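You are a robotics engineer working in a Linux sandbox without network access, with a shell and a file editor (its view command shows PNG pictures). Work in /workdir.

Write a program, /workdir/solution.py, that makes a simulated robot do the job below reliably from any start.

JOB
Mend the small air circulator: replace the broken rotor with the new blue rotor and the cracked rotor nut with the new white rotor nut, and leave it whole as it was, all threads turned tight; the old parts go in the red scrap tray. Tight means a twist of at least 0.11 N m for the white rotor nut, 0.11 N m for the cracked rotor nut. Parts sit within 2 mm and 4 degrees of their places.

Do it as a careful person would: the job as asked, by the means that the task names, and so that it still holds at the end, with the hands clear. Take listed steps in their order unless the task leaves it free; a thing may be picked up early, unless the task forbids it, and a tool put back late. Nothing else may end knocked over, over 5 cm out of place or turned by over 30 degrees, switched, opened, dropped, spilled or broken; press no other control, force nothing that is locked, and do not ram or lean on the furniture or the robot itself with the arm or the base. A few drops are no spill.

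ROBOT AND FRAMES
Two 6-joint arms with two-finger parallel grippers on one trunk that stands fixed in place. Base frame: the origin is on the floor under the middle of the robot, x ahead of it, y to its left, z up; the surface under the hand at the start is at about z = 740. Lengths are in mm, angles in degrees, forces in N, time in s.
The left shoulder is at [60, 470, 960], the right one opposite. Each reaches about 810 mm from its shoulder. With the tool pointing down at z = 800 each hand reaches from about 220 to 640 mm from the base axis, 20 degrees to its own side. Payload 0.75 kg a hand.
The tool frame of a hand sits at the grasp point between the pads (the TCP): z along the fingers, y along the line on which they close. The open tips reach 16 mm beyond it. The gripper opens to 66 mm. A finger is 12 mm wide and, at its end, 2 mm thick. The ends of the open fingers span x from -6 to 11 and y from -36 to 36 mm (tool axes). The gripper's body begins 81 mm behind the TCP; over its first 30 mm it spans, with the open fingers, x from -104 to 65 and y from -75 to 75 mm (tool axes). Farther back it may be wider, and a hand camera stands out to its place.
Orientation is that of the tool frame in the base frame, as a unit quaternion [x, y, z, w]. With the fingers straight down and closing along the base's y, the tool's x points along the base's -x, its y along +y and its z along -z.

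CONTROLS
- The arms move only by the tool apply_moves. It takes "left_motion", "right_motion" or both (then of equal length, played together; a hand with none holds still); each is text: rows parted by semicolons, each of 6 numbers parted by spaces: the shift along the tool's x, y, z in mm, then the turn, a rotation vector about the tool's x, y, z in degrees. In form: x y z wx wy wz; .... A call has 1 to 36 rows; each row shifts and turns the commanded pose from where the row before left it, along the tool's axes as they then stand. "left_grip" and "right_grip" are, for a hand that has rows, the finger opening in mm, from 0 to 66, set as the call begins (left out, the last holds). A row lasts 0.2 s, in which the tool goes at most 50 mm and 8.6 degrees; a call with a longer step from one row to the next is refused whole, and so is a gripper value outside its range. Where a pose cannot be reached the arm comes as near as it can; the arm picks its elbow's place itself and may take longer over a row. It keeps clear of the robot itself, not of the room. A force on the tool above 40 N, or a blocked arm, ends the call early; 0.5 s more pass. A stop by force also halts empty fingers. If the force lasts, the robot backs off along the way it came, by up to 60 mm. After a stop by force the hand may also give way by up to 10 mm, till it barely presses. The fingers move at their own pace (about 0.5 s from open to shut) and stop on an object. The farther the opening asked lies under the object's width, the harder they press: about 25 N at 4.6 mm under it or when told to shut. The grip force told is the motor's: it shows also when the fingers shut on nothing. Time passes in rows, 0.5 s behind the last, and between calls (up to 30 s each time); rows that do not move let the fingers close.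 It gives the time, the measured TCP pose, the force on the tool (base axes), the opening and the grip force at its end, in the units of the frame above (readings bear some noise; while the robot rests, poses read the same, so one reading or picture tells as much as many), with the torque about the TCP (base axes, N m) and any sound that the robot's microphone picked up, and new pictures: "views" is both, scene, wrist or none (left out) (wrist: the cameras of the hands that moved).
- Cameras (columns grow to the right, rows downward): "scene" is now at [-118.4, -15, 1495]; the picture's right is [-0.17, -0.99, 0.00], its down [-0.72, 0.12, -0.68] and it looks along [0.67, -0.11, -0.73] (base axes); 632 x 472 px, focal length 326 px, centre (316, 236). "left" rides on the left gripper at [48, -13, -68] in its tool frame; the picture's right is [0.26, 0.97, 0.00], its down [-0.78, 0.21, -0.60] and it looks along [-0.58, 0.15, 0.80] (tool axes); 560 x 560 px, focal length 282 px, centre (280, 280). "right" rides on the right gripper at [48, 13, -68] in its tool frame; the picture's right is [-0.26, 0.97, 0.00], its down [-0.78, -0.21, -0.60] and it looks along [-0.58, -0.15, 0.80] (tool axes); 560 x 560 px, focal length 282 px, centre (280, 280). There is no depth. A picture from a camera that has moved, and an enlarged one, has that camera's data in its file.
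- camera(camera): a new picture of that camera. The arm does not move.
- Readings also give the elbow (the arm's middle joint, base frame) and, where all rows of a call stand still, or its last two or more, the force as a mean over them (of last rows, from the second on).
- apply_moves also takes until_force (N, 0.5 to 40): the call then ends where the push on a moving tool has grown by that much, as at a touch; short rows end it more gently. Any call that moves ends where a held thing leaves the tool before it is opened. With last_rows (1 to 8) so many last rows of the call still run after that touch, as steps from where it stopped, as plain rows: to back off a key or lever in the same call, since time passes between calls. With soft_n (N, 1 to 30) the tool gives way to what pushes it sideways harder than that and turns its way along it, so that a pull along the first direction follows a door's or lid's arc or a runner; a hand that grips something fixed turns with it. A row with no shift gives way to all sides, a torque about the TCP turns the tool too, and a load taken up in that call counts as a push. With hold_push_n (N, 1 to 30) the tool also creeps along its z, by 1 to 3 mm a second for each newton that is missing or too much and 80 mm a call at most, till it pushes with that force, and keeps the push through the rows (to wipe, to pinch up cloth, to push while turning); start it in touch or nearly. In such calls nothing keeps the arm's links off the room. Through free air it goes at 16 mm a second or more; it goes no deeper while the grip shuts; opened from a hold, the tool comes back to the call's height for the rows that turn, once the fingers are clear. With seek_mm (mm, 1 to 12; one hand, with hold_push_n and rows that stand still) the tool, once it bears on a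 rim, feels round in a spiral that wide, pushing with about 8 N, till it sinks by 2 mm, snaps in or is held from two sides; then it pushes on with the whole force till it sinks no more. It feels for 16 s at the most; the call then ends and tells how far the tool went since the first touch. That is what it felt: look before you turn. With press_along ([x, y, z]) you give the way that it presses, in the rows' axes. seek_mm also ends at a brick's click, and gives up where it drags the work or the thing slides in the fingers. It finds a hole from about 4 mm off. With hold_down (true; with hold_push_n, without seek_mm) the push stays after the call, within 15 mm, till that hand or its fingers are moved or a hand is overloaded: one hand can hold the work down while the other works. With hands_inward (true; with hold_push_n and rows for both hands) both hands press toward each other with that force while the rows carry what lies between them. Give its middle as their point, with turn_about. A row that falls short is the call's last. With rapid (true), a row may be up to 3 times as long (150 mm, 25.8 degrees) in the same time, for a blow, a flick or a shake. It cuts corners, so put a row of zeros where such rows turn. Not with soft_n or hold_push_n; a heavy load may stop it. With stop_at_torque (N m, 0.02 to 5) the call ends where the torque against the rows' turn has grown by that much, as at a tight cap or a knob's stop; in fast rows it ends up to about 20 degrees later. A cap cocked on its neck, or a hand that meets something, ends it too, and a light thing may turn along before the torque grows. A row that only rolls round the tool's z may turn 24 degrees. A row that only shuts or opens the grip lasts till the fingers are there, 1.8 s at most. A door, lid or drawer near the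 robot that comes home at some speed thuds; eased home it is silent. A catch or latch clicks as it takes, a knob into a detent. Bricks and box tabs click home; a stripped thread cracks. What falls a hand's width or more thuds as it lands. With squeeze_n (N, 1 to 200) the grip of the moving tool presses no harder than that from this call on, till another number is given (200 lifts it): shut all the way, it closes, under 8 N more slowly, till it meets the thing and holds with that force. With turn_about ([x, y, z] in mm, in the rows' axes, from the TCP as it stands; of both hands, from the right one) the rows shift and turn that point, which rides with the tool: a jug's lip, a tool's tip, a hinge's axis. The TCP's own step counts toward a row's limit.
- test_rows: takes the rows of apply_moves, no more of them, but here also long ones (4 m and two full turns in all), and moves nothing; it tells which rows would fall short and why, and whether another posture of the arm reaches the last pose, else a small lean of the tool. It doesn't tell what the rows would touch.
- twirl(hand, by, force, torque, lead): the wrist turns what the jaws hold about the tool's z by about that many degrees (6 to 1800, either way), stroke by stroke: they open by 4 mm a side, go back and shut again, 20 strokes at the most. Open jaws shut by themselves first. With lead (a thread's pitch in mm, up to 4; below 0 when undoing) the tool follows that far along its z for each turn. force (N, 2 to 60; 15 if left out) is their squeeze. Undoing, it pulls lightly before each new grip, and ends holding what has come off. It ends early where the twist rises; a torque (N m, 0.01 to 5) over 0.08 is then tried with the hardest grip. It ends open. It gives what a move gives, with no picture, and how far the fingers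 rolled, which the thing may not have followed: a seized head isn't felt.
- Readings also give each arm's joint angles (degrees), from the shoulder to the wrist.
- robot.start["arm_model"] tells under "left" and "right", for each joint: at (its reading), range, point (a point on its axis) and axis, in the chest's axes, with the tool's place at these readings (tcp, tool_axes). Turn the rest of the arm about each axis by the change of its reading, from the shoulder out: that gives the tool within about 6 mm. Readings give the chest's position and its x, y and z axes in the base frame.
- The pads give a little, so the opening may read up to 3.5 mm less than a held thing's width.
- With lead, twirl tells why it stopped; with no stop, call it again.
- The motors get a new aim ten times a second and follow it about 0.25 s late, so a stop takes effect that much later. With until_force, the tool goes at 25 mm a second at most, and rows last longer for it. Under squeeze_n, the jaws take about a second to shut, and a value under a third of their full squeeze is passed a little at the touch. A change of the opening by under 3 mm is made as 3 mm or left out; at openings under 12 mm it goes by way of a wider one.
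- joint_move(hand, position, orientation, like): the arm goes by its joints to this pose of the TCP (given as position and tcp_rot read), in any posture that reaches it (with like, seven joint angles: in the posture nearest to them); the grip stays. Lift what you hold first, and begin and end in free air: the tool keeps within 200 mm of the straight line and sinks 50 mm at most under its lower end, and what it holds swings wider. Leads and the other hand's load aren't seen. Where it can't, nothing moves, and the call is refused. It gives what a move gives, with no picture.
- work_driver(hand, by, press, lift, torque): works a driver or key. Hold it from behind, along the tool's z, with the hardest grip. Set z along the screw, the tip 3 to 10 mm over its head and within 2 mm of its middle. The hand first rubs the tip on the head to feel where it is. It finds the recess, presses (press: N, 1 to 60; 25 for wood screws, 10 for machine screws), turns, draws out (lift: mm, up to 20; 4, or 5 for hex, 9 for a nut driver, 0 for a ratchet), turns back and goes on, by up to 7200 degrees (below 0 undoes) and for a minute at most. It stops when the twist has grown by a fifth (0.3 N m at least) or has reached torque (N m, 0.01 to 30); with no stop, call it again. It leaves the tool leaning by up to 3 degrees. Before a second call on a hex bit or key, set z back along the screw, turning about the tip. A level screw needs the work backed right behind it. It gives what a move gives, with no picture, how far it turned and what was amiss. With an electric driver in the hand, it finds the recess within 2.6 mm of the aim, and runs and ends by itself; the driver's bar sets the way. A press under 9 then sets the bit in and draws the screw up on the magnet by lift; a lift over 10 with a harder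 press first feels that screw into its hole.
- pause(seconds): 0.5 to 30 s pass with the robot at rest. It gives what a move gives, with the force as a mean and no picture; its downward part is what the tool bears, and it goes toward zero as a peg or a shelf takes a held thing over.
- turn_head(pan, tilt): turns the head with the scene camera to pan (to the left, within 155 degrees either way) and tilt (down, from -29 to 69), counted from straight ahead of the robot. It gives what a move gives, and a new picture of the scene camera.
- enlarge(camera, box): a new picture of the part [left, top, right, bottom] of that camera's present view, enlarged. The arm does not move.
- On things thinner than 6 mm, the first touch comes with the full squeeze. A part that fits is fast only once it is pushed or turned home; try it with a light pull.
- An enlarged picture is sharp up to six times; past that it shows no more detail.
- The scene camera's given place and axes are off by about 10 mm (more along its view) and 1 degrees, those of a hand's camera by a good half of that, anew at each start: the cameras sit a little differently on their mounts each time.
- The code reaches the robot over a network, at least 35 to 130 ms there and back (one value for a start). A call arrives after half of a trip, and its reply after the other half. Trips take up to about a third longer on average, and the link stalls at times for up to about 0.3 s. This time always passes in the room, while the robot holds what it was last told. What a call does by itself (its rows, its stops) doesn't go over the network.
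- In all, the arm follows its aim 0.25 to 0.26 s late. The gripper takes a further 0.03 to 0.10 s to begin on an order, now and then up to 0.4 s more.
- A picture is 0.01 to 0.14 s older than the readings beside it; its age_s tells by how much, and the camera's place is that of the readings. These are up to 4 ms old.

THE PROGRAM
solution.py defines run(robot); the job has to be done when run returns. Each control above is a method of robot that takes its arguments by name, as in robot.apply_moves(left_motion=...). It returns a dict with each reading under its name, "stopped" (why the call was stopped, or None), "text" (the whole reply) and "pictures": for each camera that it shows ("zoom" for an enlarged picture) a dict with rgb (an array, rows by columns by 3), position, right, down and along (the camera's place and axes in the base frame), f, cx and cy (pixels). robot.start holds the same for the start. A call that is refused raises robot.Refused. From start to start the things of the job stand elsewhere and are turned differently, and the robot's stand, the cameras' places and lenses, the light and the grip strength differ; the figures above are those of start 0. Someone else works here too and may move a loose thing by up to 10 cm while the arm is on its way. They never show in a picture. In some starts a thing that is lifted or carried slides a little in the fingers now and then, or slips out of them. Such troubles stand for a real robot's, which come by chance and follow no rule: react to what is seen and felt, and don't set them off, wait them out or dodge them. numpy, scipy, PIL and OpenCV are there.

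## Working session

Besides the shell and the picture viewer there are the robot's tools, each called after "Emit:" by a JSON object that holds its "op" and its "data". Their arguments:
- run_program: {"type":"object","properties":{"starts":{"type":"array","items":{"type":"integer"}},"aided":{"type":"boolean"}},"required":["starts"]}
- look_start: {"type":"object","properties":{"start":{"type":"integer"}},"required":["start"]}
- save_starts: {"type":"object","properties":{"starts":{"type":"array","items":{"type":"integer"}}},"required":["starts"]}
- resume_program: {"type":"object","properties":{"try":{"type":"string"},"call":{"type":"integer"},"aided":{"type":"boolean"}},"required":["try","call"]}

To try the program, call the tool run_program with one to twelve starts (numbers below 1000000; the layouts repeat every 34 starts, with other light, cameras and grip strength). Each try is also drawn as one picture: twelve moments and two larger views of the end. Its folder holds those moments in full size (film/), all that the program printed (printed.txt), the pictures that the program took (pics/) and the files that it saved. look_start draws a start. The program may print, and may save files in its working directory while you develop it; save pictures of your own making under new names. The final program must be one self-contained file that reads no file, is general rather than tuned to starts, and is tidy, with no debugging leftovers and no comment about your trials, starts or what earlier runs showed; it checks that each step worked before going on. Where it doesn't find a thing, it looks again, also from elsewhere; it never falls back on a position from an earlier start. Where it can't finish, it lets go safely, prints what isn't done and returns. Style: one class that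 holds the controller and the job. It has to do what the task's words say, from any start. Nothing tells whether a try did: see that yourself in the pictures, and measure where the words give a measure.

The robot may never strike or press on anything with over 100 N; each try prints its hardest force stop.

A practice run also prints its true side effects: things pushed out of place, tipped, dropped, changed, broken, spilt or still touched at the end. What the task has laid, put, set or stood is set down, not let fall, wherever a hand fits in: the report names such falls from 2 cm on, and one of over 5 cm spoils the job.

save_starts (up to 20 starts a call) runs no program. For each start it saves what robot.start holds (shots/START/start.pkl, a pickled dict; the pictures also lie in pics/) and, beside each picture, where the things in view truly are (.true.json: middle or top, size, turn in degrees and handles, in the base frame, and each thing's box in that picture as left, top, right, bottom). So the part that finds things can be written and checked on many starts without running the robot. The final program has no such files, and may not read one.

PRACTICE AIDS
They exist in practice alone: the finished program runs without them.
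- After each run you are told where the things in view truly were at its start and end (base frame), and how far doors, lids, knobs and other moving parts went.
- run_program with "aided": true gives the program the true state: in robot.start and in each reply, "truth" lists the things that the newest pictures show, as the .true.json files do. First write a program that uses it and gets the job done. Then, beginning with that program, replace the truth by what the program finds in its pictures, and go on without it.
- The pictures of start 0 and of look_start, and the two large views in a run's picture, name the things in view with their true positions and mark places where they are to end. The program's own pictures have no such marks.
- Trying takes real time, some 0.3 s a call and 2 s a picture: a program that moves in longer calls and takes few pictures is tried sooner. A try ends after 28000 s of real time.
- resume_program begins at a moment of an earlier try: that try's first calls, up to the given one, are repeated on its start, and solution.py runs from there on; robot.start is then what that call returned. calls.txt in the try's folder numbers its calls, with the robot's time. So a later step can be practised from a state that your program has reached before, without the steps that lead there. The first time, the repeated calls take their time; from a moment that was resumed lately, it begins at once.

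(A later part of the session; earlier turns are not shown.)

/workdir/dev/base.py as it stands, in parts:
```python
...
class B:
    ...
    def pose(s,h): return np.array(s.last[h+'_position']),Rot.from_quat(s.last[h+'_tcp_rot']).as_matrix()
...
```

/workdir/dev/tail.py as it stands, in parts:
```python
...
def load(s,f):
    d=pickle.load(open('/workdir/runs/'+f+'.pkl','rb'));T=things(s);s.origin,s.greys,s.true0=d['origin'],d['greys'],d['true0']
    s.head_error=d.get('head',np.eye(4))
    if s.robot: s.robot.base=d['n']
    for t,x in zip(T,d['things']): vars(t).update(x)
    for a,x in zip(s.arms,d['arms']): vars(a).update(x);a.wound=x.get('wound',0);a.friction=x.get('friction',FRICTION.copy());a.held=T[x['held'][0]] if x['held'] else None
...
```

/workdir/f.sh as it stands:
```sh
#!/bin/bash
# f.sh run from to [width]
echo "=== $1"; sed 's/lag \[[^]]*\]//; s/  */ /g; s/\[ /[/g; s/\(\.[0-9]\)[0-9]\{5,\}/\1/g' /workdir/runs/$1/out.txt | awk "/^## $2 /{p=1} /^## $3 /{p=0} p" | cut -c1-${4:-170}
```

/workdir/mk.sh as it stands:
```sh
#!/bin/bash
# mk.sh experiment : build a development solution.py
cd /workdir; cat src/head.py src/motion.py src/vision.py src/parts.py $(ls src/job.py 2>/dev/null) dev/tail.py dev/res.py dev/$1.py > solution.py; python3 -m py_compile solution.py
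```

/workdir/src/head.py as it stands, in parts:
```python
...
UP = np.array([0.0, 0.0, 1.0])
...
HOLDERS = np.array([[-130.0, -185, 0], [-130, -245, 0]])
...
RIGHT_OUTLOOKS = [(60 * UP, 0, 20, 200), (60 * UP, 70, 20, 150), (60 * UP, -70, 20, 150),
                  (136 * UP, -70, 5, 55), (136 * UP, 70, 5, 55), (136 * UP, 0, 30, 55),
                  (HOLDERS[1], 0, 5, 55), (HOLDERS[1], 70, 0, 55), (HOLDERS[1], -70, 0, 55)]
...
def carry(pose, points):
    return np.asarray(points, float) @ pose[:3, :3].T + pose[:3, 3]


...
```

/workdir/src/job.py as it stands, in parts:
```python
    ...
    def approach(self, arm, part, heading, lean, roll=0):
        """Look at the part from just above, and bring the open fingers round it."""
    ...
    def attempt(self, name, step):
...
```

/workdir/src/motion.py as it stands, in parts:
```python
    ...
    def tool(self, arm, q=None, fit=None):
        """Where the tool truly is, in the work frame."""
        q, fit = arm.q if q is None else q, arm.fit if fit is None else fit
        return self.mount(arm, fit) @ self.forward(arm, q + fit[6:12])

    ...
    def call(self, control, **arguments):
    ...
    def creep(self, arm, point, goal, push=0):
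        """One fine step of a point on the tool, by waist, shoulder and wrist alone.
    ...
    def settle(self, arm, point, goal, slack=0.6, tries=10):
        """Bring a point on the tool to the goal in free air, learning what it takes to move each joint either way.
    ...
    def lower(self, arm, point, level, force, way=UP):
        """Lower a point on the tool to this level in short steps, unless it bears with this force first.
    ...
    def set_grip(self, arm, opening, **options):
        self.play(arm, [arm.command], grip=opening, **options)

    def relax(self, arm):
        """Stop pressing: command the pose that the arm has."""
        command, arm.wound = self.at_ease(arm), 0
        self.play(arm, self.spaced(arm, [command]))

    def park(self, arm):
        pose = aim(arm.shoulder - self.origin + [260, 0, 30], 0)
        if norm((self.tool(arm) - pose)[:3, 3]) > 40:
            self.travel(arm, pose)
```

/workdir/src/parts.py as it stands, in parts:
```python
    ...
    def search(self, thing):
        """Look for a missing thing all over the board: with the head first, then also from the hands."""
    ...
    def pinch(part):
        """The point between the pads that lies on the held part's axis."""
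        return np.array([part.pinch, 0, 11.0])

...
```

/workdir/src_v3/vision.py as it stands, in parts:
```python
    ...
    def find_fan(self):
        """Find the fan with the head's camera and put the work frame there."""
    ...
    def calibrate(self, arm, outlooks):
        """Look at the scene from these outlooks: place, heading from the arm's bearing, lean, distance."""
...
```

```bash
cd /workdir && cat > dev/pinrel.py <<'EOF'
import pickle,glob,sys,numpy as np
np.set_printoptions(precision=1,suppress=True)
rows=[]
for d in sorted(glob.glob('/workdir/runs/%s_*'%sys.argv[1])):
    try: L=pickle.load(open(d+'/log.pkl','rb'))
    except Exception: continue
    fan=[t['centre'] for t in L[0][2].get('truth',[]) if t['name']=='small fan body']
    if not fan: continue
    prev=None
    for i,(n,k,r,_) in enumerate(L):
        if 'right_position' not in r: continue
        P=[t for t in r.get('truth',[]) if t['name']=='guard pin' and 'centre' in t]
        tcp=np.array(r['right_position'])
        P=sorted(P,key=lambda t:np.linalg.norm(np.array(t['centre'])-tcp))[:1]
        if prev and P and prev[1] and 'right_grip' in k and tcp[2]<800:
            a,b=prev[1][0],P[0];g0,g1=prev[0]['right_finger_gap'],r['right_finger_gap']
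            kind='open' if g0<17 and g1>20 else 'shut' if k['right_grip']==0 and g0<22 else None
            if kind and np.linalg.norm(np.array(a['centre'])-tcp)<40:
                H=min([np.array(fan[0][:2])+h for h in ([-130,-185],[-130,-245])],key=lambda h:np.linalg.norm(h-a['centre'][:2]))
                print(d[-11:].lstrip('/s'),i,kind,'off',(a['centre'][:2]-H).astype(int),'z%d'%(a['centre'][2]-762),'->',(b['centre'][:2]-H).astype(int),'z%d'%(b['centre'][2]-762),'dyaw %d'%((b['yaw']-a['yaw']+180)%360-180),'t%d>%d'%(a['tilt'],b['tilt']),'F',np.array(prev[0]['right_wrist_force']),'g %.1f>%.1f'%(g0,g1),(r['stopped'] or '')[60:85])
        prev=(r,P)
EOF
python3 dev/pinrel.py '05[357]' | sed 's/  */ /g; s/\[ /[/g' > /tmp/o.txt; grep -c open /tmp/o.txt; grep open /tmp/o.txt | cut -c1-110; grep shut /tmp/o.txt | cut -c1-130
```

```text
49
053_start2 106 open off [1 0] z2 -> [0 0] z0 dyaw 1 t1>0 F [-1.3 -0.5 1.9] g 14.4>28.4 
053_start2 148 open off [1 0] z2 -> [0 0] z0 dyaw 0 t3>0 F [-1.5 0.7 3.3] g 14.4>28.4 
053_start20 241 open off [1 0] z2 -> [0 -1] z0 dyaw 1 t3>0 F [-1.8 -3.6 8.8] g 14.3>28.3 
053_start20 293 open off [0 0] z3 -> [0 0] z0 dyaw 0 t2>0 F [-1.9 -1.5 1.4] g 14.3>28.3 
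053_start7 105 open off [0 1] z3 -> [0 0] z0 dyaw 0 t1>0 F [-0.7 -0.1 2.7] g 14.9>29.0 
053_start7 194 open off [0 0] z3 -> [0 0] z0 dyaw 0 t3>0 F [-1.5 -1.7 5. ] g 14.2>28.3 
053_start9 218 open off [0 0] z2 -> [0 0] z0 dyaw 0 t1>0 F [-1.2 -0.8 1.6] g 14.1>28.9 
053_start9 272 open off [0 0] z3 -> [0 0] z0 dyaw 0 t2>0 F [-0.6 -0.4 1.7] g 13.7>28.9 
055_start0 94 open off [0 0] z3 -> [0 0] z0 dyaw 0 t2>0 F [0.1 -0.1 2.2] g 14.5>28.5 
055_start0 166 open off [0 -1] z3 -> [0 0] z0 dyaw 0 t1>0 F [-1.9 -0.8 1.1] g 14.8>28.9 
055_start1 97 open off [1 0] z2 -> [0 1] z0 dyaw 0 t3>0 F [-1.8 -0.5 2.9] g 15.0>29.0 
055_start17 106 open off [0 -1] z3 -> [0 -1] z0 dyaw 0 t2>0 F [-1.7 -0.5 1.9] g 13.9>28.7 
055_start17 166 open off [0 -1] z2 -> [0 -1] z0 dyaw 0 t2>0 F [-1.3 0.7 3.1] g 13.9>29.0 
055_start20 99 open off [0 0] z2 -> [0 -1] z0 dyaw -2 t1>0 F [-2.8 -1.7 1.6] g 15.1>29.1 
055_start20 168 open off [0 0] z2 -> [0 0] z0 dyaw 0 t2>0 F [-2.3 -1.9 2.8] g 14.8>28.9 
055_start30 102 open off [1 0] z3 -> [0 0] z0 dyaw -1 t0>0 F [-1. 0. 3.8] g 15.2>28.9 
055_start31 98 open off [1 0] z2 -> [0 0] z0 dyaw -1 t2>0 F [-0.9 -1.4 2.7] g 13.9>29.1 
055_start31 173 open off [0 0] z2 -> [0 0] z0 dyaw 1 t1>0 F [-1.2 0.2 2.1] g 13.9>29.1 
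055_start33 119 open off [0 0] z3 -> [0 0] z0 dyaw -4 t1>0 F [-0.1 -0.9 2.6] g 14.9>28.9 
055_start4 96 open off [1 0] z2 -> [5 0] z1 dyaw -118 t1>1 F [-2.9 -0.5 1.5] g 15.0>29.0 
055_start4 158 open off [0 0] z3 -> [0 0] z0 dyaw -1 t1>0 F [-1.8 -0.8 1.6] g 15.0>29.0 
055_start5 97 open off [0 0] z2 -> [0 0] z0 dyaw 0 t1>0 F [-1.5 -0.1 2. ] g 13.9>28.9 
055_start5 151 open off [1 0] z3 -> [0 0] z0 dyaw 1 t2>0 F [-1.3 -1.3 2.3] g 13.7>28.7 
055_start7 100 open off [0 0] z3 -> [0 0] z0 dyaw 0 t0>0 F [-3.3 -2.9 2. ] g 14.9>29.0 
055_start7 210 open off [0 0] z2 -> [0 0] z0 dyaw 0 t3>0 F [-0.4 -1.4 1.1] g 14.4>28.6 
055_start8 94 open off [0 0] z2 -> [0 0] z0 dyaw 0 t2>0 F [-2.2 -1.5 1.2] g 14.1>29.0 
055_start8 184 open off [0 1] z3 -> [0 0] z0 dyaw 0 t6>0 F [-1.9 -0.8 1.4] g 13.6>28.6 
055_start9 94 open off [0 0] z2 -> [0 -1] z0 dyaw 0 t2>0 F [-1.6 0.7 1.5] g 14.1>29.2 
055_start9 139 open off [-1 0] z1 -> [0 0] z0 dyaw 0 t0>0 F [-1.5 -1.1 3.8] g 14.1>28.9 
057_start1 251 open off [-1 0] z3 -> [-1 0] z0 dyaw 0 t2>0 F [1.1 -1.4 3.9] g 14.2>28.5 
057_start1 480 open off [0 0] z2 -> [1 0] z0 dyaw 0 t5>0 F [0.7 -1. 3.9] g 14.5>28.0 
057_start11 100 open off [1 0] z3 -> [0 0] z0 dyaw -3 t1>0 F [-1.6 0.9 2.1] g 14.0>28.1 
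057_start11 140 open off [-1 0] z3 -> [0 0] z0 dyaw 2 t2>0 F [0.3 -0.8 3.1] g 14.0>29.1 
057_start26 178 open off [-1 -1] z3 -> [0 0] z0 dyaw 0 t2>0 F [-0.1 1.5 3.9] g 14.1>29.0 
057_start26 215 open off [0 0] z2 -> [0 0] z0 dyaw 0 t3>0 F [0. -0.1 2. ] g 13.9>29.1 
057_start28 134 open off [-1 0] z3 -> [0 0] z0 dyaw 0 t1>0 F [1. 1.6 3.3] g 14.9>28.9 
057_start28 175 open off [0 0] z2 -> [0 0] z0 dyaw -3 t2>0 F [0.7 -0.2 2.6] g 14.8>28.8 
057_start30 176 open off [0 0] z3 -> [0 0] z0 dyaw 0 t1>0 F [-0.3 -1.2 1.5] g 15.5>28.5 
057_start30 222 open off [0 0] z3 -> [0 0] z0 dyaw 0 t2>0 F [0. 1.4 2.8] g 14.4>28.5 
057_start33 130 open off [-1 0] z3 -> [0 0] z0 dyaw -1 t1>0 F [-0.3 1. 3. ] g 14.9>28.9 
057_start33 168 open off [0 -1] z2 -> [0 -1] z0 dyaw -2 t1>0 F [-1.7 -1.3 2.2] g 15.1>28.9 
057_start4 136 open off [-1 0] z3 -> [3 -6] z0 dyaw 108 t1>0 F [2.5 -2.5 4.2] g 14.9>29.0 
057_start4 174 open off [0 1] z2 -> [1 1] z0 dyaw 0 t1>0 F [0.7 -2.2 3.8] g 15.0>29.0 
057_start5 121 open off [0 -1] z2 -> [0 0] z0 dyaw 0 t1>0 F [-1.9 0.6 3.9] g 13.9>28.9 
057_start5 161 open off [1 0] z2 -> [0 0] z0 dyaw 0 t2>0 F [-0.3 -1.1 2.2] g 14.2>29.2 
057_start7 118 open off [-1 0] z3 -> [0 1] z0 dyaw -4 t1>0 F [0. -0.5 3.5] g 14.9>29.0 
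057_start7 162 open off [0 0] z2 -> [0 0] z0 dyaw -2 t2>0 F [-1.2 0.1 3. ] g 14.9>29.0 
057_start9 117 open off [-1 0] z3 -> [0 0] z0 dyaw 0 t1>0 F [1.2 0.4 2.5] g 14.1>28.9 
057_start9 164 open off [0 -1] z3 -> [0 0] z0 dyaw -1 t2>0 F [0.5 -0.2 4. ] g 13.7>28.5 
053_start2 216 shut off [0 0] z0 -> [0 0] z0 dyaw -1 t0>1 F [-2.9 -1.1 6.6] g 19.6>14.8 
053_start2 279 shut off [0 0] z0 -> [0 0] z0 dyaw 1 t0>2 F [-2.8 0. 6. ] g 20.0>14.4 
053_start20 371 shut off [0 0] z0 -> [0 0] z0 dyaw 0 t0>1 F [-3.8 -3.1 8.4] g 19.8>14.8 
053_start20 499 shut off [0 -1] z0 -> [0 0] z0 dyaw -5 t0>1 F [-4.3 -1.4 9.3] g 20.0>14.8 
053_start7 293 shut off [0 -1] z0 -> [0 0] z0 dyaw -1 t0>0 F [-2.4 -3.8 7.2] g 19.4>15.6 
053_start7 374 shut off [0 0] z0 -> [0 0] z0 dyaw 0 t0>1 F [-3.6 -2.3 8.6] g 19.9>14.9 
053_start9 344 shut off [0 0] z0 -> [1 0] z0 dyaw 0 t0>1 F [-4.6 -1.9 11. ] g 20.0>14.1 
053_start9 397 shut off [0 0] z0 -> [0 1] z0 dyaw 0 t0>1 F [-6.5 -1.9 22.7] g 20.0>14.1 
055_start0 605 shut off [0 0] z0 -> [1 0] z0 dyaw 0 t0>0 F [-5.5 -1.4 15.1] g 19.9>15.0 
055_start0 833 shut off [0 0] z0 -> [0 0] z0 dyaw 0 t0>2 F [-4.1 -0.3 7.6] g 20.0>15.0 
055_start17 690 shut off [0 -1] z0 -> [0 0] z0 dyaw 0 t0>0 F [-4.8 -1.6 9. ] g 19.7>14.2 
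055_start17 754 shut off [0 -1] z0 -> [0 -1] z0 dyaw 0 t0>0 F [-5.1 -1.2 10.1] g 20.0>14.2 
055_start31 806 shut off [0 0] z0 -> [0 0] z0 dyaw 1 t0>1 F [-3.8 -1.8 10. ] g 19.5>13.9 
055_start31 918 shut off [0 0] z0 -> [0 0] z0 dyaw 0 t0>0 F [-5.1 -0.8 9.3] g 19.2>13.9 
055_start4 660 shut off [0 0] z0 -> [1 0] z0 dyaw 0 t0>1 F [-3.2 -0.1 13.3] g 19.8>15.0 
055_start7 933 shut off [0 -1] z0 -> [0 0] z0 dyaw 0 t0>1 F [-3. -2.5 5.8] g 19.7>14.9 
055_start7 1023 shut off [-1 0] z0 -> [0 0] z0 dyaw 0 t0>0 F [-4.1 -2.5 10.2] g 19.7>15.1 
055_start8 663 shut off [0 0] z0 -> [0 0] z2 dyaw 0 t0>1 F [-4.9 -3.1 13. ] g 19.6>14.3 its limit at 40 N (the re
055_start8 728 shut off [0 0] z0 -> [0 -1] z0 dyaw 0 t0>0 F [-3.1 -0.3 15.2] g 20.0>14.1 
055_start9 614 shut off [0 0] z0 -> [1 0] z8 dyaw 10 t0>4 F [-4.2 -2.6 12.3] g 19.6>12.6 
057_start1 956 shut off [1 0] z0 -> [0 0] z1 dyaw 0 t0>1 F [-1.2 -0.9 -1.4] g 19.5>14.8 
057_start1 1018 shut off [0 0] z0 -> [1 0] z1 dyaw 0 t0>1 F [0.4 -0.2 -0.2] g 20.0>14.5 
057_start11 597 shut off [0 0] z0 -> [0 0] z1 dyaw 0 t0>2 F [-0.1 0.7 -1.3] g 19.8>14.0 
057_start11 656 shut off [0 0] z0 -> [0 0] z1 dyaw 0 t0>1 F [-0.4 0.7 -1.9] g 20.0>14.0 
057_start30 699 shut off [-1 0] z0 -> [-1 0] z1 dyaw 0 t0>2 F [-1.2 0.8 -0.7] g 19.6>15.2 
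057_start30 772 shut off [-1 0] z0 -> [-1 0] z1 dyaw 0 t0>1 F [3.6 0.4 -2. ] g 20.0>15.2 
057_start4 645 shut off [1 1] z0 -> [1 1] z1 dyaw 0 t0>1 F [-0.9 -0.2 -1.4] g 19.8>15.0 
057_start5 649 shut off [0 0] z0 -> [0 0] z1 dyaw 0 t0>1 F [-0.9 0. -1. ] g 19.6>14.2 
057_start5 711 shut off [0 0] z0 -> [0 0] z2 dyaw 0 t0>0 F [-1.5 0.5 -1.5] g 20.0>14.2 
057_start9 611 shut off [0 0] z0 -> [0 0] z1 dyaw 0 t0>0 F [-2.1 -0.8 0.4] g 19.6>14.1 
057_start9 674 shut off [0 0] z0 -> [0 0] z1 dyaw -9 t0>2 F [-0.8 -0.2 -1.7] g 20.0>14.1 
```

```bash
cd /workdir && cat > solution.py <<'EOF'
import numpy as np
def run(robot):
    def show(tag,r):
        P=[(t['centre'],t['yaw'],t['tilt']) for t in r.get('truth',[]) if t['name']=='guard pin' and 'centre' in t]
        print(tag,r['t'],r['right_position'],r['right_wrist_force'],r['right_finger_gap'],r.get('heard'),(r['stopped'] or '')[:60],P[-1:])
    Z='0 0 0 0 0 0'
    show('start',robot.start)
    show('wait',robot.pause(seconds=1))
    show('soft',robot.apply_moves(right_motion=Z,right_grip=0,squeeze_n=5))
    show('wait',robot.pause(seconds=1))
    show('open18',robot.apply_moves(right_motion=Z,right_grip=18.5))
    for k in range(4): show('wait',robot.pause(seconds=.5))
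    show('open28',robot.apply_moves(right_motion=Z,right_grip=28.6))
    for k in range(3): show('wait',robot.pause(seconds=.5))
    for k in range(5): show('rise',robot.apply_moves(right_motion='0 0 -8 0 0 0'))
    for k in range(3): show('wait',robot.pause(seconds=1))
EOF
```

```text
(no output)
```

Emit:
{"op": "resume_program", "data": {"try": "057_start4", "call": 135, "aided": true}}

```text
start 4: the program ran to its end; ended at 254 s after 20 calls; force stops 0; side effects: none; picture: runs/058_start4/film.png
truly, at the start (base frame, mm): blue rotor middle [570.0, -61.0, 763.0], turned -90.0 degrees; front guard middle [520.0, -235.0, 864.0], turned -90.0 degrees; white rotor nut middle [428.0, -437.0, 758.0], turned -89.0 degrees; guard pin middle [520.0, -327.0, 854.0], turned -90.0 degrees; broken rotor middle [513.0, -238.0, 835.0], turned -90.0 degrees; cracked rotor nut middle [520.0, -235.0, 858.0], turned -90.0 degrees; red scrap tray top [500.0, 119.0, 753.0], turned -90.0 degrees; red scrap tray middle [500.0, 119.0, 760.0], turned -90.0 degrees; small fan body middle [520.0, -235.0, 804.0], turned -90.0 degrees; fan parts board middle [500.0, -170.0, 750.0], turned -90.0 degrees
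truly, at the end (base frame, mm): blue rotor middle [570.0, -61.0, 763.0], turned -90.0 degrees; front guard middle [519.0, -236.0, 864.0], turned -78.0 degrees; white rotor nut middle [428.0, -437.0, 758.0], turned -89.0 degrees; guard pin middle [390.0, -480.0, 762.0], turned -94.0 degrees; broken rotor middle [512.0, -241.0, 835.0], turned -78.0 degrees; red scrap tray top [500.0, 119.0, 753.0], turned -90.0 degrees; small fan body middle [519.0, -236.0, 804.0], turned -78.0 degrees; fan parts board middle [500.0, -170.0, 750.0], turned -90.0 degrees
start 230.7 [392.0, -480.2, 778.9] [2.1, -1.9, 3.8] 14.9 None  [([389.0, -480.0, 765.0], -92.0, 1)]
wait 232.3 [391.9, -480.2, 778.8] [2.4, -2.3, 3.7] 14.9 None  [([389.0, -480.0, 765.0], -92.0, 1)]
soft 233.7 [391.0, -479.8, 778.0] [1.1, -1.1, 2.4] 14.9 None  [([389.0, -480.0, 764.0], -92.0, 4)]
wait 235.3 [390.9, -479.8, 777.9] [0.7, -1.4, 2.3] 14.9 None  [([389.0, -480.0, 764.0], -92.0, 4)]
open18 236.3 [389.7, -477.3, 777.2] [0.6, -1.3, 1.4] 19.0 None  [([390.0, -479.0, 763.0], -94.0, 1)]
wait 237.4 [389.7, -477.3, 777.2] [0.8, 0.1, 1.8] 19.0 None  [([390.0, -479.0, 763.0], -94.0, 1)]
wait 238.5 [389.7, -477.3, 777.2] [1.5, -1.2, 2.6] 19.0 None  [([390.0, -479.0, 763.0], -94.0, 1)]
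wait 239.6 [389.7, -477.3, 777.2] [1.7, -0.7, 2.9] 19.0 None  [([390.0, -479.0, 763.0], -94.0, 1)]
wait 240.7 [389.7, -477.3, 777.2] [2.8, -0.3, 2.3] 19.0 None  [([390.0, -479.0, 763.0], -94.0, 1)]
open28 241.5 [388.4, -477.4, 776.9] [1.0, 0.0, 1.5] 29.0 None  [([390.0, -480.0, 762.0], -94.0, 0)]
wait 242.6 [388.5, -477.4, 776.8] [-0.3, -0.2, 1.9] 29.0 None  [([390.0, -480.0, 762.0], -94.0, 0)]
wait 243.7 [388.5, -477.4, 776.8] [0.4, -0.4, 1.4] 29.0 None  [([390.0, -480.0, 762.0], -94.0, 0)]
wait 244.8 [388.5, -477.4, 776.8] [-0.4, -0.2, 2.2] 29.0 None  [([390.0, -480.0, 762.0], -94.0, 0)]
rise 245.7 [385.2, -477.1, 777.0] [1.7, -1.1, -2.2] 29.0 None  [([390.0, -480.0, 762.0], -94.0, 0)]
rise 246.5 [383.8, -477.1, 784.7] [2.0, 0.8, -2.9] 29.0 None  [([390.0, -480.0, 762.0], -94.0, 0)]
rise 247.3 [382.3, -477.1, 792.6] [-0.8, 0.0, -3.6] 29.0 None  [([390.0, -480.0, 762.0], -94.0, 0)]
rise 248.1 [382.5, -477.2, 801.0] [-0.8, -1.2, -3.4] 29.0 None  [([390.0, -480.0, 762.0], -94.0, 0)]
rise 248.9 [384.2, -477.2, 807.8] [-1.3, 0.4, -3.3] 29.0 None  [([390.0, -480.0, 762.0], -94.0, 0)]
wait 250.5 [384.3, -477.2, 808.0] [-0.7, 0.3, -3.0] 29.0 None  [([390.0, -480.0, 762.0], -94.0, 0)]
wait 252.1 [384.3, -477.2, 808.0] [-0.8, 0.4, -2.8] 29.0 None  [([390.0, -480.0, 762.0], -94.0, 0)]
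wait 253.7 [384.3, -477.2, 808.0] [-0.8, 0.6, -2.6] 29.0 None  [([390.0, -480.0, 762.0], -94.0, 0)]
```

```bash
cd /workdir && ls runs | tail -1; cat runs/058_start4/printed.txt
```

```text
058_start4
start 230.7 [392.0, -480.2, 778.9] [2.1, -1.9, 3.8] 14.9 None  [([389.0, -480.0, 765.0], -92.0, 1)]
wait 232.3 [391.9, -480.2, 778.8] [2.4, -2.3, 3.7] 14.9 None  [([389.0, -480.0, 765.0], -92.0, 1)]
soft 233.7 [391.0, -479.8, 778.0] [1.1, -1.1, 2.4] 14.9 None  [([389.0, -480.0, 764.0], -92.0, 4)]
wait 235.3 [390.9, -479.8, 777.9] [0.7, -1.4, 2.3] 14.9 None  [([389.0, -480.0, 764.0], -92.0, 4)]
open18 236.3 [389.7, -477.3, 777.2] [0.6, -1.3, 1.4] 19.0 None  [([390.0, -479.0, 763.0], -94.0, 1)]
wait 237.4 [389.7, -477.3, 777.2] [0.8, 0.1, 1.8] 19.0 None  [([390.0, -479.0, 763.0], -94.0, 1)]
wait 238.5 [389.7, -477.3, 777.2] [1.5, -1.2, 2.6] 19.0 None  [([390.0, -479.0, 763.0], -94.0, 1)]
wait 239.6 [389.7, -477.3, 777.2] [1.7, -0.7, 2.9] 19.0 None  [([390.0, -479.0, 763.0], -94.0, 1)]
wait 240.7 [389.7, -477.3, 777.2] [2.8, -0.3, 2.3] 19.0 None  [([390.0, -479.0, 763.0], -94.0, 1)]
open28 241.5 [388.4, -477.4, 776.9] [1.0, 0.0, 1.5] 29.0 None  [([390.0, -480.0, 762.0], -94.0, 0)]
wait 242.6 [388.5, -477.4, 776.8] [-0.3, -0.2, 1.9] 29.0 None  [([390.0, -480.0, 762.0], -94.0, 0)]
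wait 243.7 [388.5, -477.4, 776.8] [0.4, -0.4, 1.4] 29.0 None  [([390.0, -480.0, 762.0], -94.0, 0)]
wait 244.8 [388.5, -477.4, 776.8] [-0.4, -0.2, 2.2] 29.0 None  [([390.0, -480.0, 762.0], -94.0, 0)]
rise 245.7 [385.2, -477.1, 777.0] [1.7, -1.1, -2.2] 29.0 None  [([390.0, -480.0, 762.0], -94.0, 0)]
rise 246.5 [383.8, -477.1, 784.7] [2.0, 0.8, -2.9] 29.0 None  [([390.0, -480.0, 762.0], -94.0, 0)]
rise 247.3 [382.3, -477.1, 792.6] [-0.8, 0.0, -3.6] 29.0 None  [([390.0, -480.0, 762.0], -94.0, 0)]
rise 248.1 [382.5, -477.2, 801.0] [-0.8, -1.2, -3.4] 29.0 None  [([390.0, -480.0, 762.0], -94.0, 0)]
rise 248.9 [384.2, -477.2, 807.8] [-1.3, 0.4, -3.3] 29.0 None  [([390.0, -480.0, 762.0], -94.0, 0)]
wait 250.5 [384.3, -477.2, 808.0] [-0.7, 0.3, -3.0] 29.0 None  [([390.0, -480.0, 762.0], -94.0, 0)]
wait 252.1 [384.3, -477.2, 808.0] [-0.8, 0.4, -2.8] 29.0 None  [([390.0, -480.0, 762.0], -94.0, 0)]
wait 253.7 [384.3, -477.2, 808.0] [-0.8, 0.6, -2.6] 29.0 None  [([390.0, -480.0, 762.0], -94.0, 0)]
```

```bash
cd /workdir && cat > dev/stops.py <<'EOF'
import pickle,glob,sys,re,numpy as np
cnt={}
for d in sorted(glob.glob('/workdir/runs/%s_*'%sys.argv[1])):
    try: L=pickle.load(open(d+'/log.pkl','rb'))
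    except Exception: continue
    prev=None
    for i,(n,k,r,_) in enumerate(L):
        if 'right_position' not in r: continue
        if prev and 'right_grip' in k:
            g0=prev['right_finger_gap'];z=prev['right_position'][2]
            kind='shut' if k['right_grip']==0 and 18<g0<22 else 'open' if 12<g0<17 and k['right_grip']>18 else None
            if kind: key=(kind,'holder' if z<800 else 'lug');cnt[key]=cnt.get(key,0)+1
        m=re.search(r'limit at (\d+) N',r.get('stopped') or '')
        if m: print(d[14:],i,m[1],'N grip',k.get('right_grip'),'z',prev and prev['right_position'][2],'gap',prev and prev['right_finger_gap'],'left' if 'left_motion' in k else '')
        prev=r
print(cnt)
EOF
python3 dev/stops.py '0[3-5]?'
```

```text
044_start5 47 40 N grip None z 880.4 gap 23.6 
051_start9 125 58 N grip None z 929.3 gap 40.7 
055_start8 663 40 N grip 0.0 z 776.5 gap 19.6 
055_start9 818 61 N grip None z 869.0 gap 12.6 
057_start28 674 942 N grip 0.0 z 776.2 gap 19.7 
057_start4 137 40 N grip None z 778.9 gap 29.0 
{('open', 'lug'): 150, ('shut', 'lug'): 194, ('open', 'holder'): 84, ('shut', 'holder'): 32}
```

```bash
cd /workdir && ./f.sh 057_start20 0 1 250 | head -5; ./f.sh 057_start22 1 2 170; ./f.sh 057_start1 1 2 170; for s in 5 30 7 26 33 28 4; do ./f.sh 057_start$s 1 2 170 | grep -e slid -e ===;  ./f.sh 057_start$s 14 15 170 | grep -e slid; done
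```

```text
=== 057_start20
## 0 finding the fan and the parts
213/0.93 117/0.57 NO212/0.87 NO84/0.87 NO33/0.44 NO63/0.57 NO2/0.03 107/0.84 NO27/0.26 SETBACK 41 [('white rotor nut', 'missing', '[0. 0. 0.] y0.0 t0.0', '[-135, -22, 0] y-58 t0'), ('blue rotor', 'missing', '[0. 0. 0.] y0.0 t0.0', '[29, 183, 0] y0 t0
While finding the fan and the parts: the right hand's camera doesn't see the fan as expected.
 SETBACK 49 [('white rotor nut', 'missing', '[0. 0. 0.] y0.0 t0.0', '[-135, -22, 0] y-58 t0'), ('blue rotor', 'missing', '[0. 0. 0.] y0.0 t0.0', '[29, 183, 0] y0 t0')]
=== 057_start22
## 1 drawing the fan into easy reach
 61 slide [0. 0. 0.] y0.0 t0.0 -> [0. 0. 0.] y31.7 t0.0 4
 61 approach right guard hd 15 lean 0 roll 0
 64 loc fan's rim h94 s0.98 o0 [0.3 0.2 -0.3] y0.0 t0.0 T [0, 0, 0] y0 t0
 65 loc guard h42 s1.00 o0 [0.2 0.3 93.9] y-0.0 t0.0 T [0, 0, 94] y0 t0
 shut 69 pt [-0.1 -0.2 133.1] F [-7.5 -4.6 0.1] Mz 0.01 gap 40.3
 SOUND 70 pop, pop
 slid 70 pt [0.4 3.8 138.8] F [-0.9 0.1 -2.7] Mz -0.20 gap 40.3 fan [0, 6, 0] y29 t0 | guard [0, 4, 100] y33 t0
 77 NOLOC fan's rim h33 s0.33 o1 [6.2 5.2 0.6] y33.6 t0.2 T [0, 6, 0] y29 t0
 80 NOLOC fan's rim h33 s0.34 o1 [6.2 5.4 0.6] y33.6 t0.2 T [0, 6, 0] y29 t0
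 83 NOLOC fan's rim h33 s0.33 o3 [5.4 4.8 1.3] y33.6 t0.2 T [0, 6, 0] y29 t0
 86 NOLOC fan's rim h35 s0.35 o2 [6.2 5.2 0.9] y33.6 t0.2 T [0, 6, 0] y29 t0
 SETBACK 86 []
While drawing the fan into easy reach: the fan isn't seen where it should be.
== dump s02 call 86 t 159.9
=== 057_start1
## 1 drawing the fan into easy reach
 61 slide [0. 0. 0.] y0.0 t0.0 -> [0. 0. 0.] y37.9 t0.0 4
 61 approach right guard hd 27 lean 0 roll 0
 64 loc fan's rim h97 s0.95 o0 [0.1 0.1 -0.2] y0.0 t0.1 T [0, 0, 0] y0 t0
 65 loc guard h38 s0.95 o0 [-0.2 0.1 93.9] y0.0 t0.0 T [0, 0, 94] y0 t0
 shut 68 pt [-0.5 0.5 132.5] F [-1.7 -2.8 0.5] Mz -0.02 gap 40.2
 SOUND 69 pop, pop
 slid 69 pt [-0.6 2.2 138.4] F [2.6 3.3 -1.5] Mz -0.36 gap 40.2 fan [1, 3, 0] y33 t0 | guard [0, 3, 97] y34 t1
 76 NOLOC fan's rim h54 s0.52 o14 [-1.3 3. 1.9] y39.3 t0.9 T [1, 3, 0] y33 t0
 79 NOLOC fan's rim h47 s0.46 o8 [-0.3 2.8 1.8] y39.3 t0.6 T [1, 3, 0] y33 t0
 82 NOLOC fan's rim h53 s0.52 o12 [-1. 3.1 1.8] y39.3 t0.8 T [1, 3, 0] y33 t0
 85 loc fan's rim h56 s0.55 o14 [-1.1 3.1 2. ] y39.3 t0.8 T [1, 3, 0] y33 t0
 SETBACK 85 []
While drawing the fan into easy reach: the fan isn't seen where it should be.
== dump s02 call 85 t 156.9
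=== 057_start5
 61 slide [0. 0. 0.] y0.0 t0.0 -> [0. 0. 0.] y31.4 t0.0 4
 slid 69 pt [-2.3 0.5 131.2] F [-3.2 -1.6 -9.5] Mz -0.06 gap 40.6 fan [-2, 0, 0] y32 t0 | guard [-2, 1, 94] y32 t0
 750 slide [-2.8 -0.1 0.2] y32.7 t0.1 -> [0. 0. 0.] y0.0 t0.0 4
 slid 763 pt [-2.8 1.5 131.1] F [-7.4 -6. -7.3] Mz 0.26 gap 40.6 fan [-2, 2, 0] y0 t0 | guard [-2, 2, 94] y-1 t0
=== 057_start30
 61 slide [0. 0. 0.] y0.0 t0.0 -> [-38.8 -20.8 -0. ] y28.2 t0.0 4
 slid 70 pt [-38.6 -3.7 138.2] F [10.2 8.9 -3.3] Mz -0.09 gap 40.0 fan [-35, 2, -7] y31 t6 | guard [-39, -4, 88] y31 t6
 77 slide [-31.5 7.6 -0.2] y30.9 t0.4 -> [-38.8 -20.8 -0. ] y28.2 t0.0 4.5
 slid 88 pt [-42.7 -5.5 137.5] F [9.4 10.8 -2.3] Mz -0.25 gap 40.3 fan [-40, -1, -5] y26 t4 | guard [-42, -5, 90] y26 t4
 95 slide [-37.9 2.5 -0.1] y26.4 t0.2 -> [-38.8 -20.8 -0. ] y28.2 t0.0 5
 slid 108 pt [-37.9 -9.9 132.7] F [11.5 9.2 -2.1] Mz 0.08 gap 40.3 fan [-38, -9, -1] y31 t1 | guard [-39, -10, 93] y31 t1
 823 slide [-40.4 -11. 0.3] y29.9 t0.0 -> [0. 0. 0.] y0.0 t0.0 4
 slid 835 pt [-14. 23.6 142.9] F [-14.2 -4.2 0. ] Mz 0.07 gap 40.3 fan [-30, 21, -11] y2 t12 | guard [-18, 23, 85] y2 t12
 842 slide [-42.1 18.7 -0.2] y1.4 t0.4 -> [0. 0. 0.] y0.0 t0.0 4.5
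 slid 853 pt [-6.1 5.8 136.3] F [-13.4 -5.5 -5. ] Mz 0.01 gap 40.3 fan [-11, 2, -5] y-1 t4 | guard [-7, 5, 90] y-1 t4
=== 057_start7
 61 slide [0. 0. 0.] y0.0 t0.0 -> [-32.7 -35.2 -0. ] y47.1 t0.0 4
 slid 73 pt [-42. -26.4 132.1] F [4.5 9.2 -1.8] Mz -0.16 gap 40.8 fan [-43, -26, 0] y50 t0 | guard [-42, -26, 94] y50 t0
=== 057_start26
 61 slide [0. 0. 0.] y0.0 t0.0 -> [-38.9 -40.2 -0. ] y45.9 t0.0 4
 slid 69 pt [-50.9 -22.5 144.3] F [4. 11.1 1.3] Mz -0.17 gap 40.6 fan [-47, -3, -18] y47 t14 | guard [-49, -18, 76] y47 t14
 79 slide [-44.1 11.2 -0.4] y46.4 t0.3 -> [-38.9 -40.2 -0. ] y45.9 t0.0 4.5
 slid 92 pt [-53.8 -18.3 142.5] F [4.3 13.9 1.6] Mz -0.24 gap 40.2 fan [-51, -5, -14] y45 t10 | guard [-53, -17, 82] y45 t10
 99 slide [-48. 5.4 -0.3] y44.2 t0.2 -> [-38.9 -40.2 -0. ] y45.9 t0.0 5
 slid 111 pt [-43.4 -30.9 135.9] F [8.9 12.7 -1.8] Mz -0.07 gap 40.2 fan [-41, -26, -3] y49 t4 | guard [-42, -30, 92] y49 t3
 118 slide [-39.3 -23. -0.1] y48.8 t0.4 -> [-38.9 -40.2 -0. ] y45.9 t0.0 5.5
 slid 131 pt [-41.9 -32.5 131.4] F [7. 11.6 -2.9] Mz -0.04 gap 40.6 fan [-42, -32, 0] y45 t0 | guard [-42, -33, 94] y45 t0
=== 057_start33
 61 slide [0. 0. 0.] y0.0 t0.0 -> [-32.8 -35. -0. ] y46.9 t0.0 4
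 slid 73 pt [-50. -18.9 135. ] F [2.4 11.7 -0.5] Mz -0.09 gap 40.8 fan [-50, -14, -4] y50 t3 | guard [-50, -17, 91] y50 t3
=== 057_start28
 61 slide [0. 0. 0.] y0.0 t0.0 -> [-14.5 -13.8 -0. ] y43.6 t0.0 4
 slid 70 pt [-14.1 -10.1 131.5] F [8. 9. -0.7] Mz -0.51 gap 40.2 fan [-15, -10, 0] y33 t0 | guard [-14, -11, 94] y33 t0
 77 slide [-14.4 -10.2 -0.2] y33.3 t0.4 -> [-14.5 -13.8 -0. ] y43.6 t0.0 4.5
 slid 86 pt [-14. -14.4 132.3] F [7.6 9.5 0.3] Mz -0.40 gap 40.4 fan [-14, -14, 0] y44 t0 | guard [-14, -14, 94] y44 t0
=== 057_start4
 61 slide [0. 0. 0.] y0.0 t0.0 -> [0. 0. 0.] y10.7 t0.0 4
 slid 70 pt [-1. -0.2 132.9] F [-7.1 -3.6 -11.3] Mz -0.05 gap 40.6 fan [-1, -1, 1] y12 t0 | guard [-1, 0, 95] y12 t0
```

```bash
cd /workdir && cat > dev/s1.py <<'EOF'
def pintruth(s):
    s.call('camera',camera='scene') if 0 else None
    P=[t for t in s.now.get('truth',[]) if t['name']=='guard pin' and 'centre' in t]
    P=sorted(P,key=lambda t:t['centre'][2])[:1]
    return (np.array(P[0]['centre'])-s.true0-HOLDERS[1]-[0,0,13],P[0]['yaw'],P[0]['tilt']) if P else (np.full(3,99),0,0)
def main(s):
    V={0:'A',2:'A',3:'A',9:'A',11:'B',14:'B',21:'B',23:'B',4:'B',24:'C',12:'C',34:'C'}
    k=int(os.getcwd().split('start')[-1].split('/')[0]) if 'start' in os.getcwd() else None
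    rng=np.random.default_rng(int(abs(s.now['right_position'][0])*10))
    v=VARIANT
    s.park(s.left);s.park(s.right);s.find_fan();s.calibrate(s.right,RIGHT_OUTLOOKS);print();s.park(s.right)
    s.search(s.new_nut)
    arm,pin,holder=s.right,s.pins[0],s.holders[1]
    if not s.attempt('pin',partial(s.draw_pin,pin,holder)): return
    plan=s.plan(arm,pin,[pin.pose[:3,3]]);s.approach(arm,pin,plan.headings[0],plan.lean)
    point=s.pinch(pin);home=pin.pose[:3,3]*[1,1,0]
    M=Mender;print('VARIANT',v)
    for n in range(40):
        y0=pintruth(s)[1]
        s.set_grip(arm,pin.width+5)
        M.settle(s,arm,point,home+np.r_[rng.normal(0,.5,2),20],.7,3)
        M.lower(s,arm,point,17.4,3);s.relax(arm);low=carry(s.tool(arm),point)
        s.set_grip(arm,0,**({} if v=='A' else {'squeeze_n':6}))
        a=pintruth(s);g1=arm.gap;st1=s.stop
        s.creep=lambda *a,**k:M.creep(s,*a,**k)
        for pull in (0,2,4):
            s.creep(arm,point,low+5*UP,-pull)
            if carry(s.tool(arm),point)[2]>low[2]+3: break
        if v!='A': s.set_grip(arm,0,squeeze_n=200)
        b=pintruth(s);g2=arm.gap;drop=carry(s.tool(arm),point)[2]-b[0][2]
        M.lower(s,arm,point,drop+(-1 if v=='B' else 1.8),3 if v=='B' else 5)
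        c=pintruth(s)
        if v!='A':
            s.relax(arm);s.set_grip(arm,0,squeeze_n=5);s.set_grip(arm,pin.width+4)
        s.set_grip(arm,pin.width+14)
        d=pintruth(s)
        print('cyc',n,'low %.1f g %.1f %.1f drop %.1f'%(low[2],g1,g2,drop),a[0],b[0],c[0],d[0],'dy',d[1]-y0,st1[:20],s.stop[:20])
        if norm(d[0])>2.5 or st1 or abs(a[0][2])>4: print('GLITCH',n);break
EOF
for v in A B; do (echo "VARIANT='$v'"; cat dev/s1.py) > dev/s1$v.py; done; ./mk.sh s1A; for f in runs/05[57]_*/out.txt; do sed -n 2p $f | cut -c1-130; done
```

```text
183/0.86 188/0.81 327/0.93 95/0.90 86/1.00 62/0.58 85/1.00 128/0.98 91/1.00 198/0.85 323/0.89 84/0.82 NO57/0.38    search white ro
222/0.97 169/0.83 166/0.79 86/0.89 81/1.00 71/0.62 79/1.00 128/1.00 89/1.00 167/0.80 319/0.86 122/0.86 NO60/0.43    search white r
195/0.91 193/0.82 336/0.94 117/0.94 91/0.96 75/0.61 97/1.00 128/0.98 103/1.00 217/0.87 334/0.91 70/0.69 NO55/0.41    search white 
206/0.94 175/0.83 259/0.89 86/0.88 77/1.00 69/0.66 71/1.00 128/1.00 111/1.00 181/0.81 330/0.89 120/0.85 NO52/0.41    search white 
185/0.88 183/0.80 322/0.93 115/0.92 85/0.91 60/0.60 83/1.00 128/0.98 94/1.00 199/0.83 325/0.86 67/0.69 NO66/0.39    search white r
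216/0.95 160/0.80 302/0.91 82/0.89 74/1.00 66/0.63 66/1.00 127/0.99 84/1.00 174/0.82 327/0.89 111/0.82 NO48/0.37    search white r
217/0.92 155/0.82 161/0.84 89/0.91 76/0.99 81/0.69 98/1.00 128/1.00 91/1.00 192/0.83 328/0.90 107/0.85 NO51/0.41    search white r
190/0.95 191/0.83 325/0.95 96/0.94 88/1.00 62/0.65 89/1.00 129/0.99 88/1.00 189/0.83 319/0.88 71/0.70 NO68/0.42    search white ro
217/0.94 168/0.83 289/0.91 82/0.87 75/0.99 65/0.62 67/1.00 128/1.00 86/1.00 187/0.83 332/0.90 128/0.88 NO53/0.40    search white r
202/0.91 176/0.85 197/0.84 92/0.93 77/0.99 74/0.68 80/1.00 128/1.00 117/1.00 206/0.87 331/0.91 108/0.81 NO50/0.39    search white 
191/0.92 172/0.82 319/0.94 82/0.89 74/0.96 65/0.65 67/1.00 128/0.99 91/1.00 175/0.83 325/0.90 111/0.84 NO46/0.38    search white r
175/0.89 161/0.81 284/0.92 85/0.91 75/0.97 64/0.63 68/1.00 128/1.00 78/1.00 193/0.84 325/0.89 121/0.81 NO50/0.36    search white r
219/0.95 168/0.83 163/0.80 86/0.88 76/1.00 69/0.60 79/1.00 128/1.00 89/1.00 171/0.83 324/0.88 117/0.83 NO61/0.44    search white r
190/0.92 163/0.78 273/0.91 83/0.87 76/0.99 67/0.64 66/1.00 128/1.00 93/1.00 212/0.90 337/0.91 133/0.85 NO50/0.38    search white r
213/0.93 117/0.57 NO212/0.87 NO84/0.87 NO33/0.44 NO63/0.57 NO2/0.03 107/0.84 NO27/0.26   SETBACK 41 [('white rotor nut', 'missing'
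173/0.94 164/0.80 295/0.93 92/0.93 84/0.98 64/0.69 69/1.00 128/1.00 78/1.00 190/0.87 335/0.92 72/0.67 NO55/0.38    search white ro
186/0.93 164/0.80 193/0.87 83/0.90 80/0.96 68/0.67 75/1.00 128/1.00 94/1.00 192/0.81 300/0.85 107/0.79 NO45/0.37    search white r
194/0.93 171/0.83 279/0.91 91/0.92 77/1.00 72/0.66 73/1.00 128/1.00 118/1.00 201/0.85 330/0.90 112/0.84 NO46/0.37    search white 
187/0.89 183/0.80 325/0.93 113/0.93 82/0.90 55/0.56 80/1.00 128/0.98 92/1.00 199/0.83 324/0.86 76/0.70 NO77/0.45    search white r
216/0.91 153/0.81 156/0.83 91/0.92 79/1.00 87/0.74 94/1.00 128/1.00 92/1.00 190/0.82 329/0.90 104/0.82 NO51/0.40    search white r
192/0.96 189/0.82 323/0.95 97/0.94 87/1.00 62/0.65 89/0.98 128/0.98 89/1.00 189/0.82 306/0.85 68/0.67 NO69/0.43    search white ro
215/0.93 169/0.84 291/0.91 82/0.87 76/1.00 68/0.65 65/1.00 128/1.00 86/1.00 183/0.83 332/0.90 124/0.86 NO49/0.37    search white r
204/0.93 177/0.85 197/0.85 87/0.91 83/1.00 70/0.64 80/1.00 128/1.00 117/1.00 208/0.88 326/0.90 112/0.83 NO59/0.46    search white 
174/0.89 160/0.81 282/0.91 85/0.92 77/0.99 65/0.65 68/1.00 128/1.00 76/1.00 199/0.87 328/0.90 114/0.76 NO56/0.42    search white r
```

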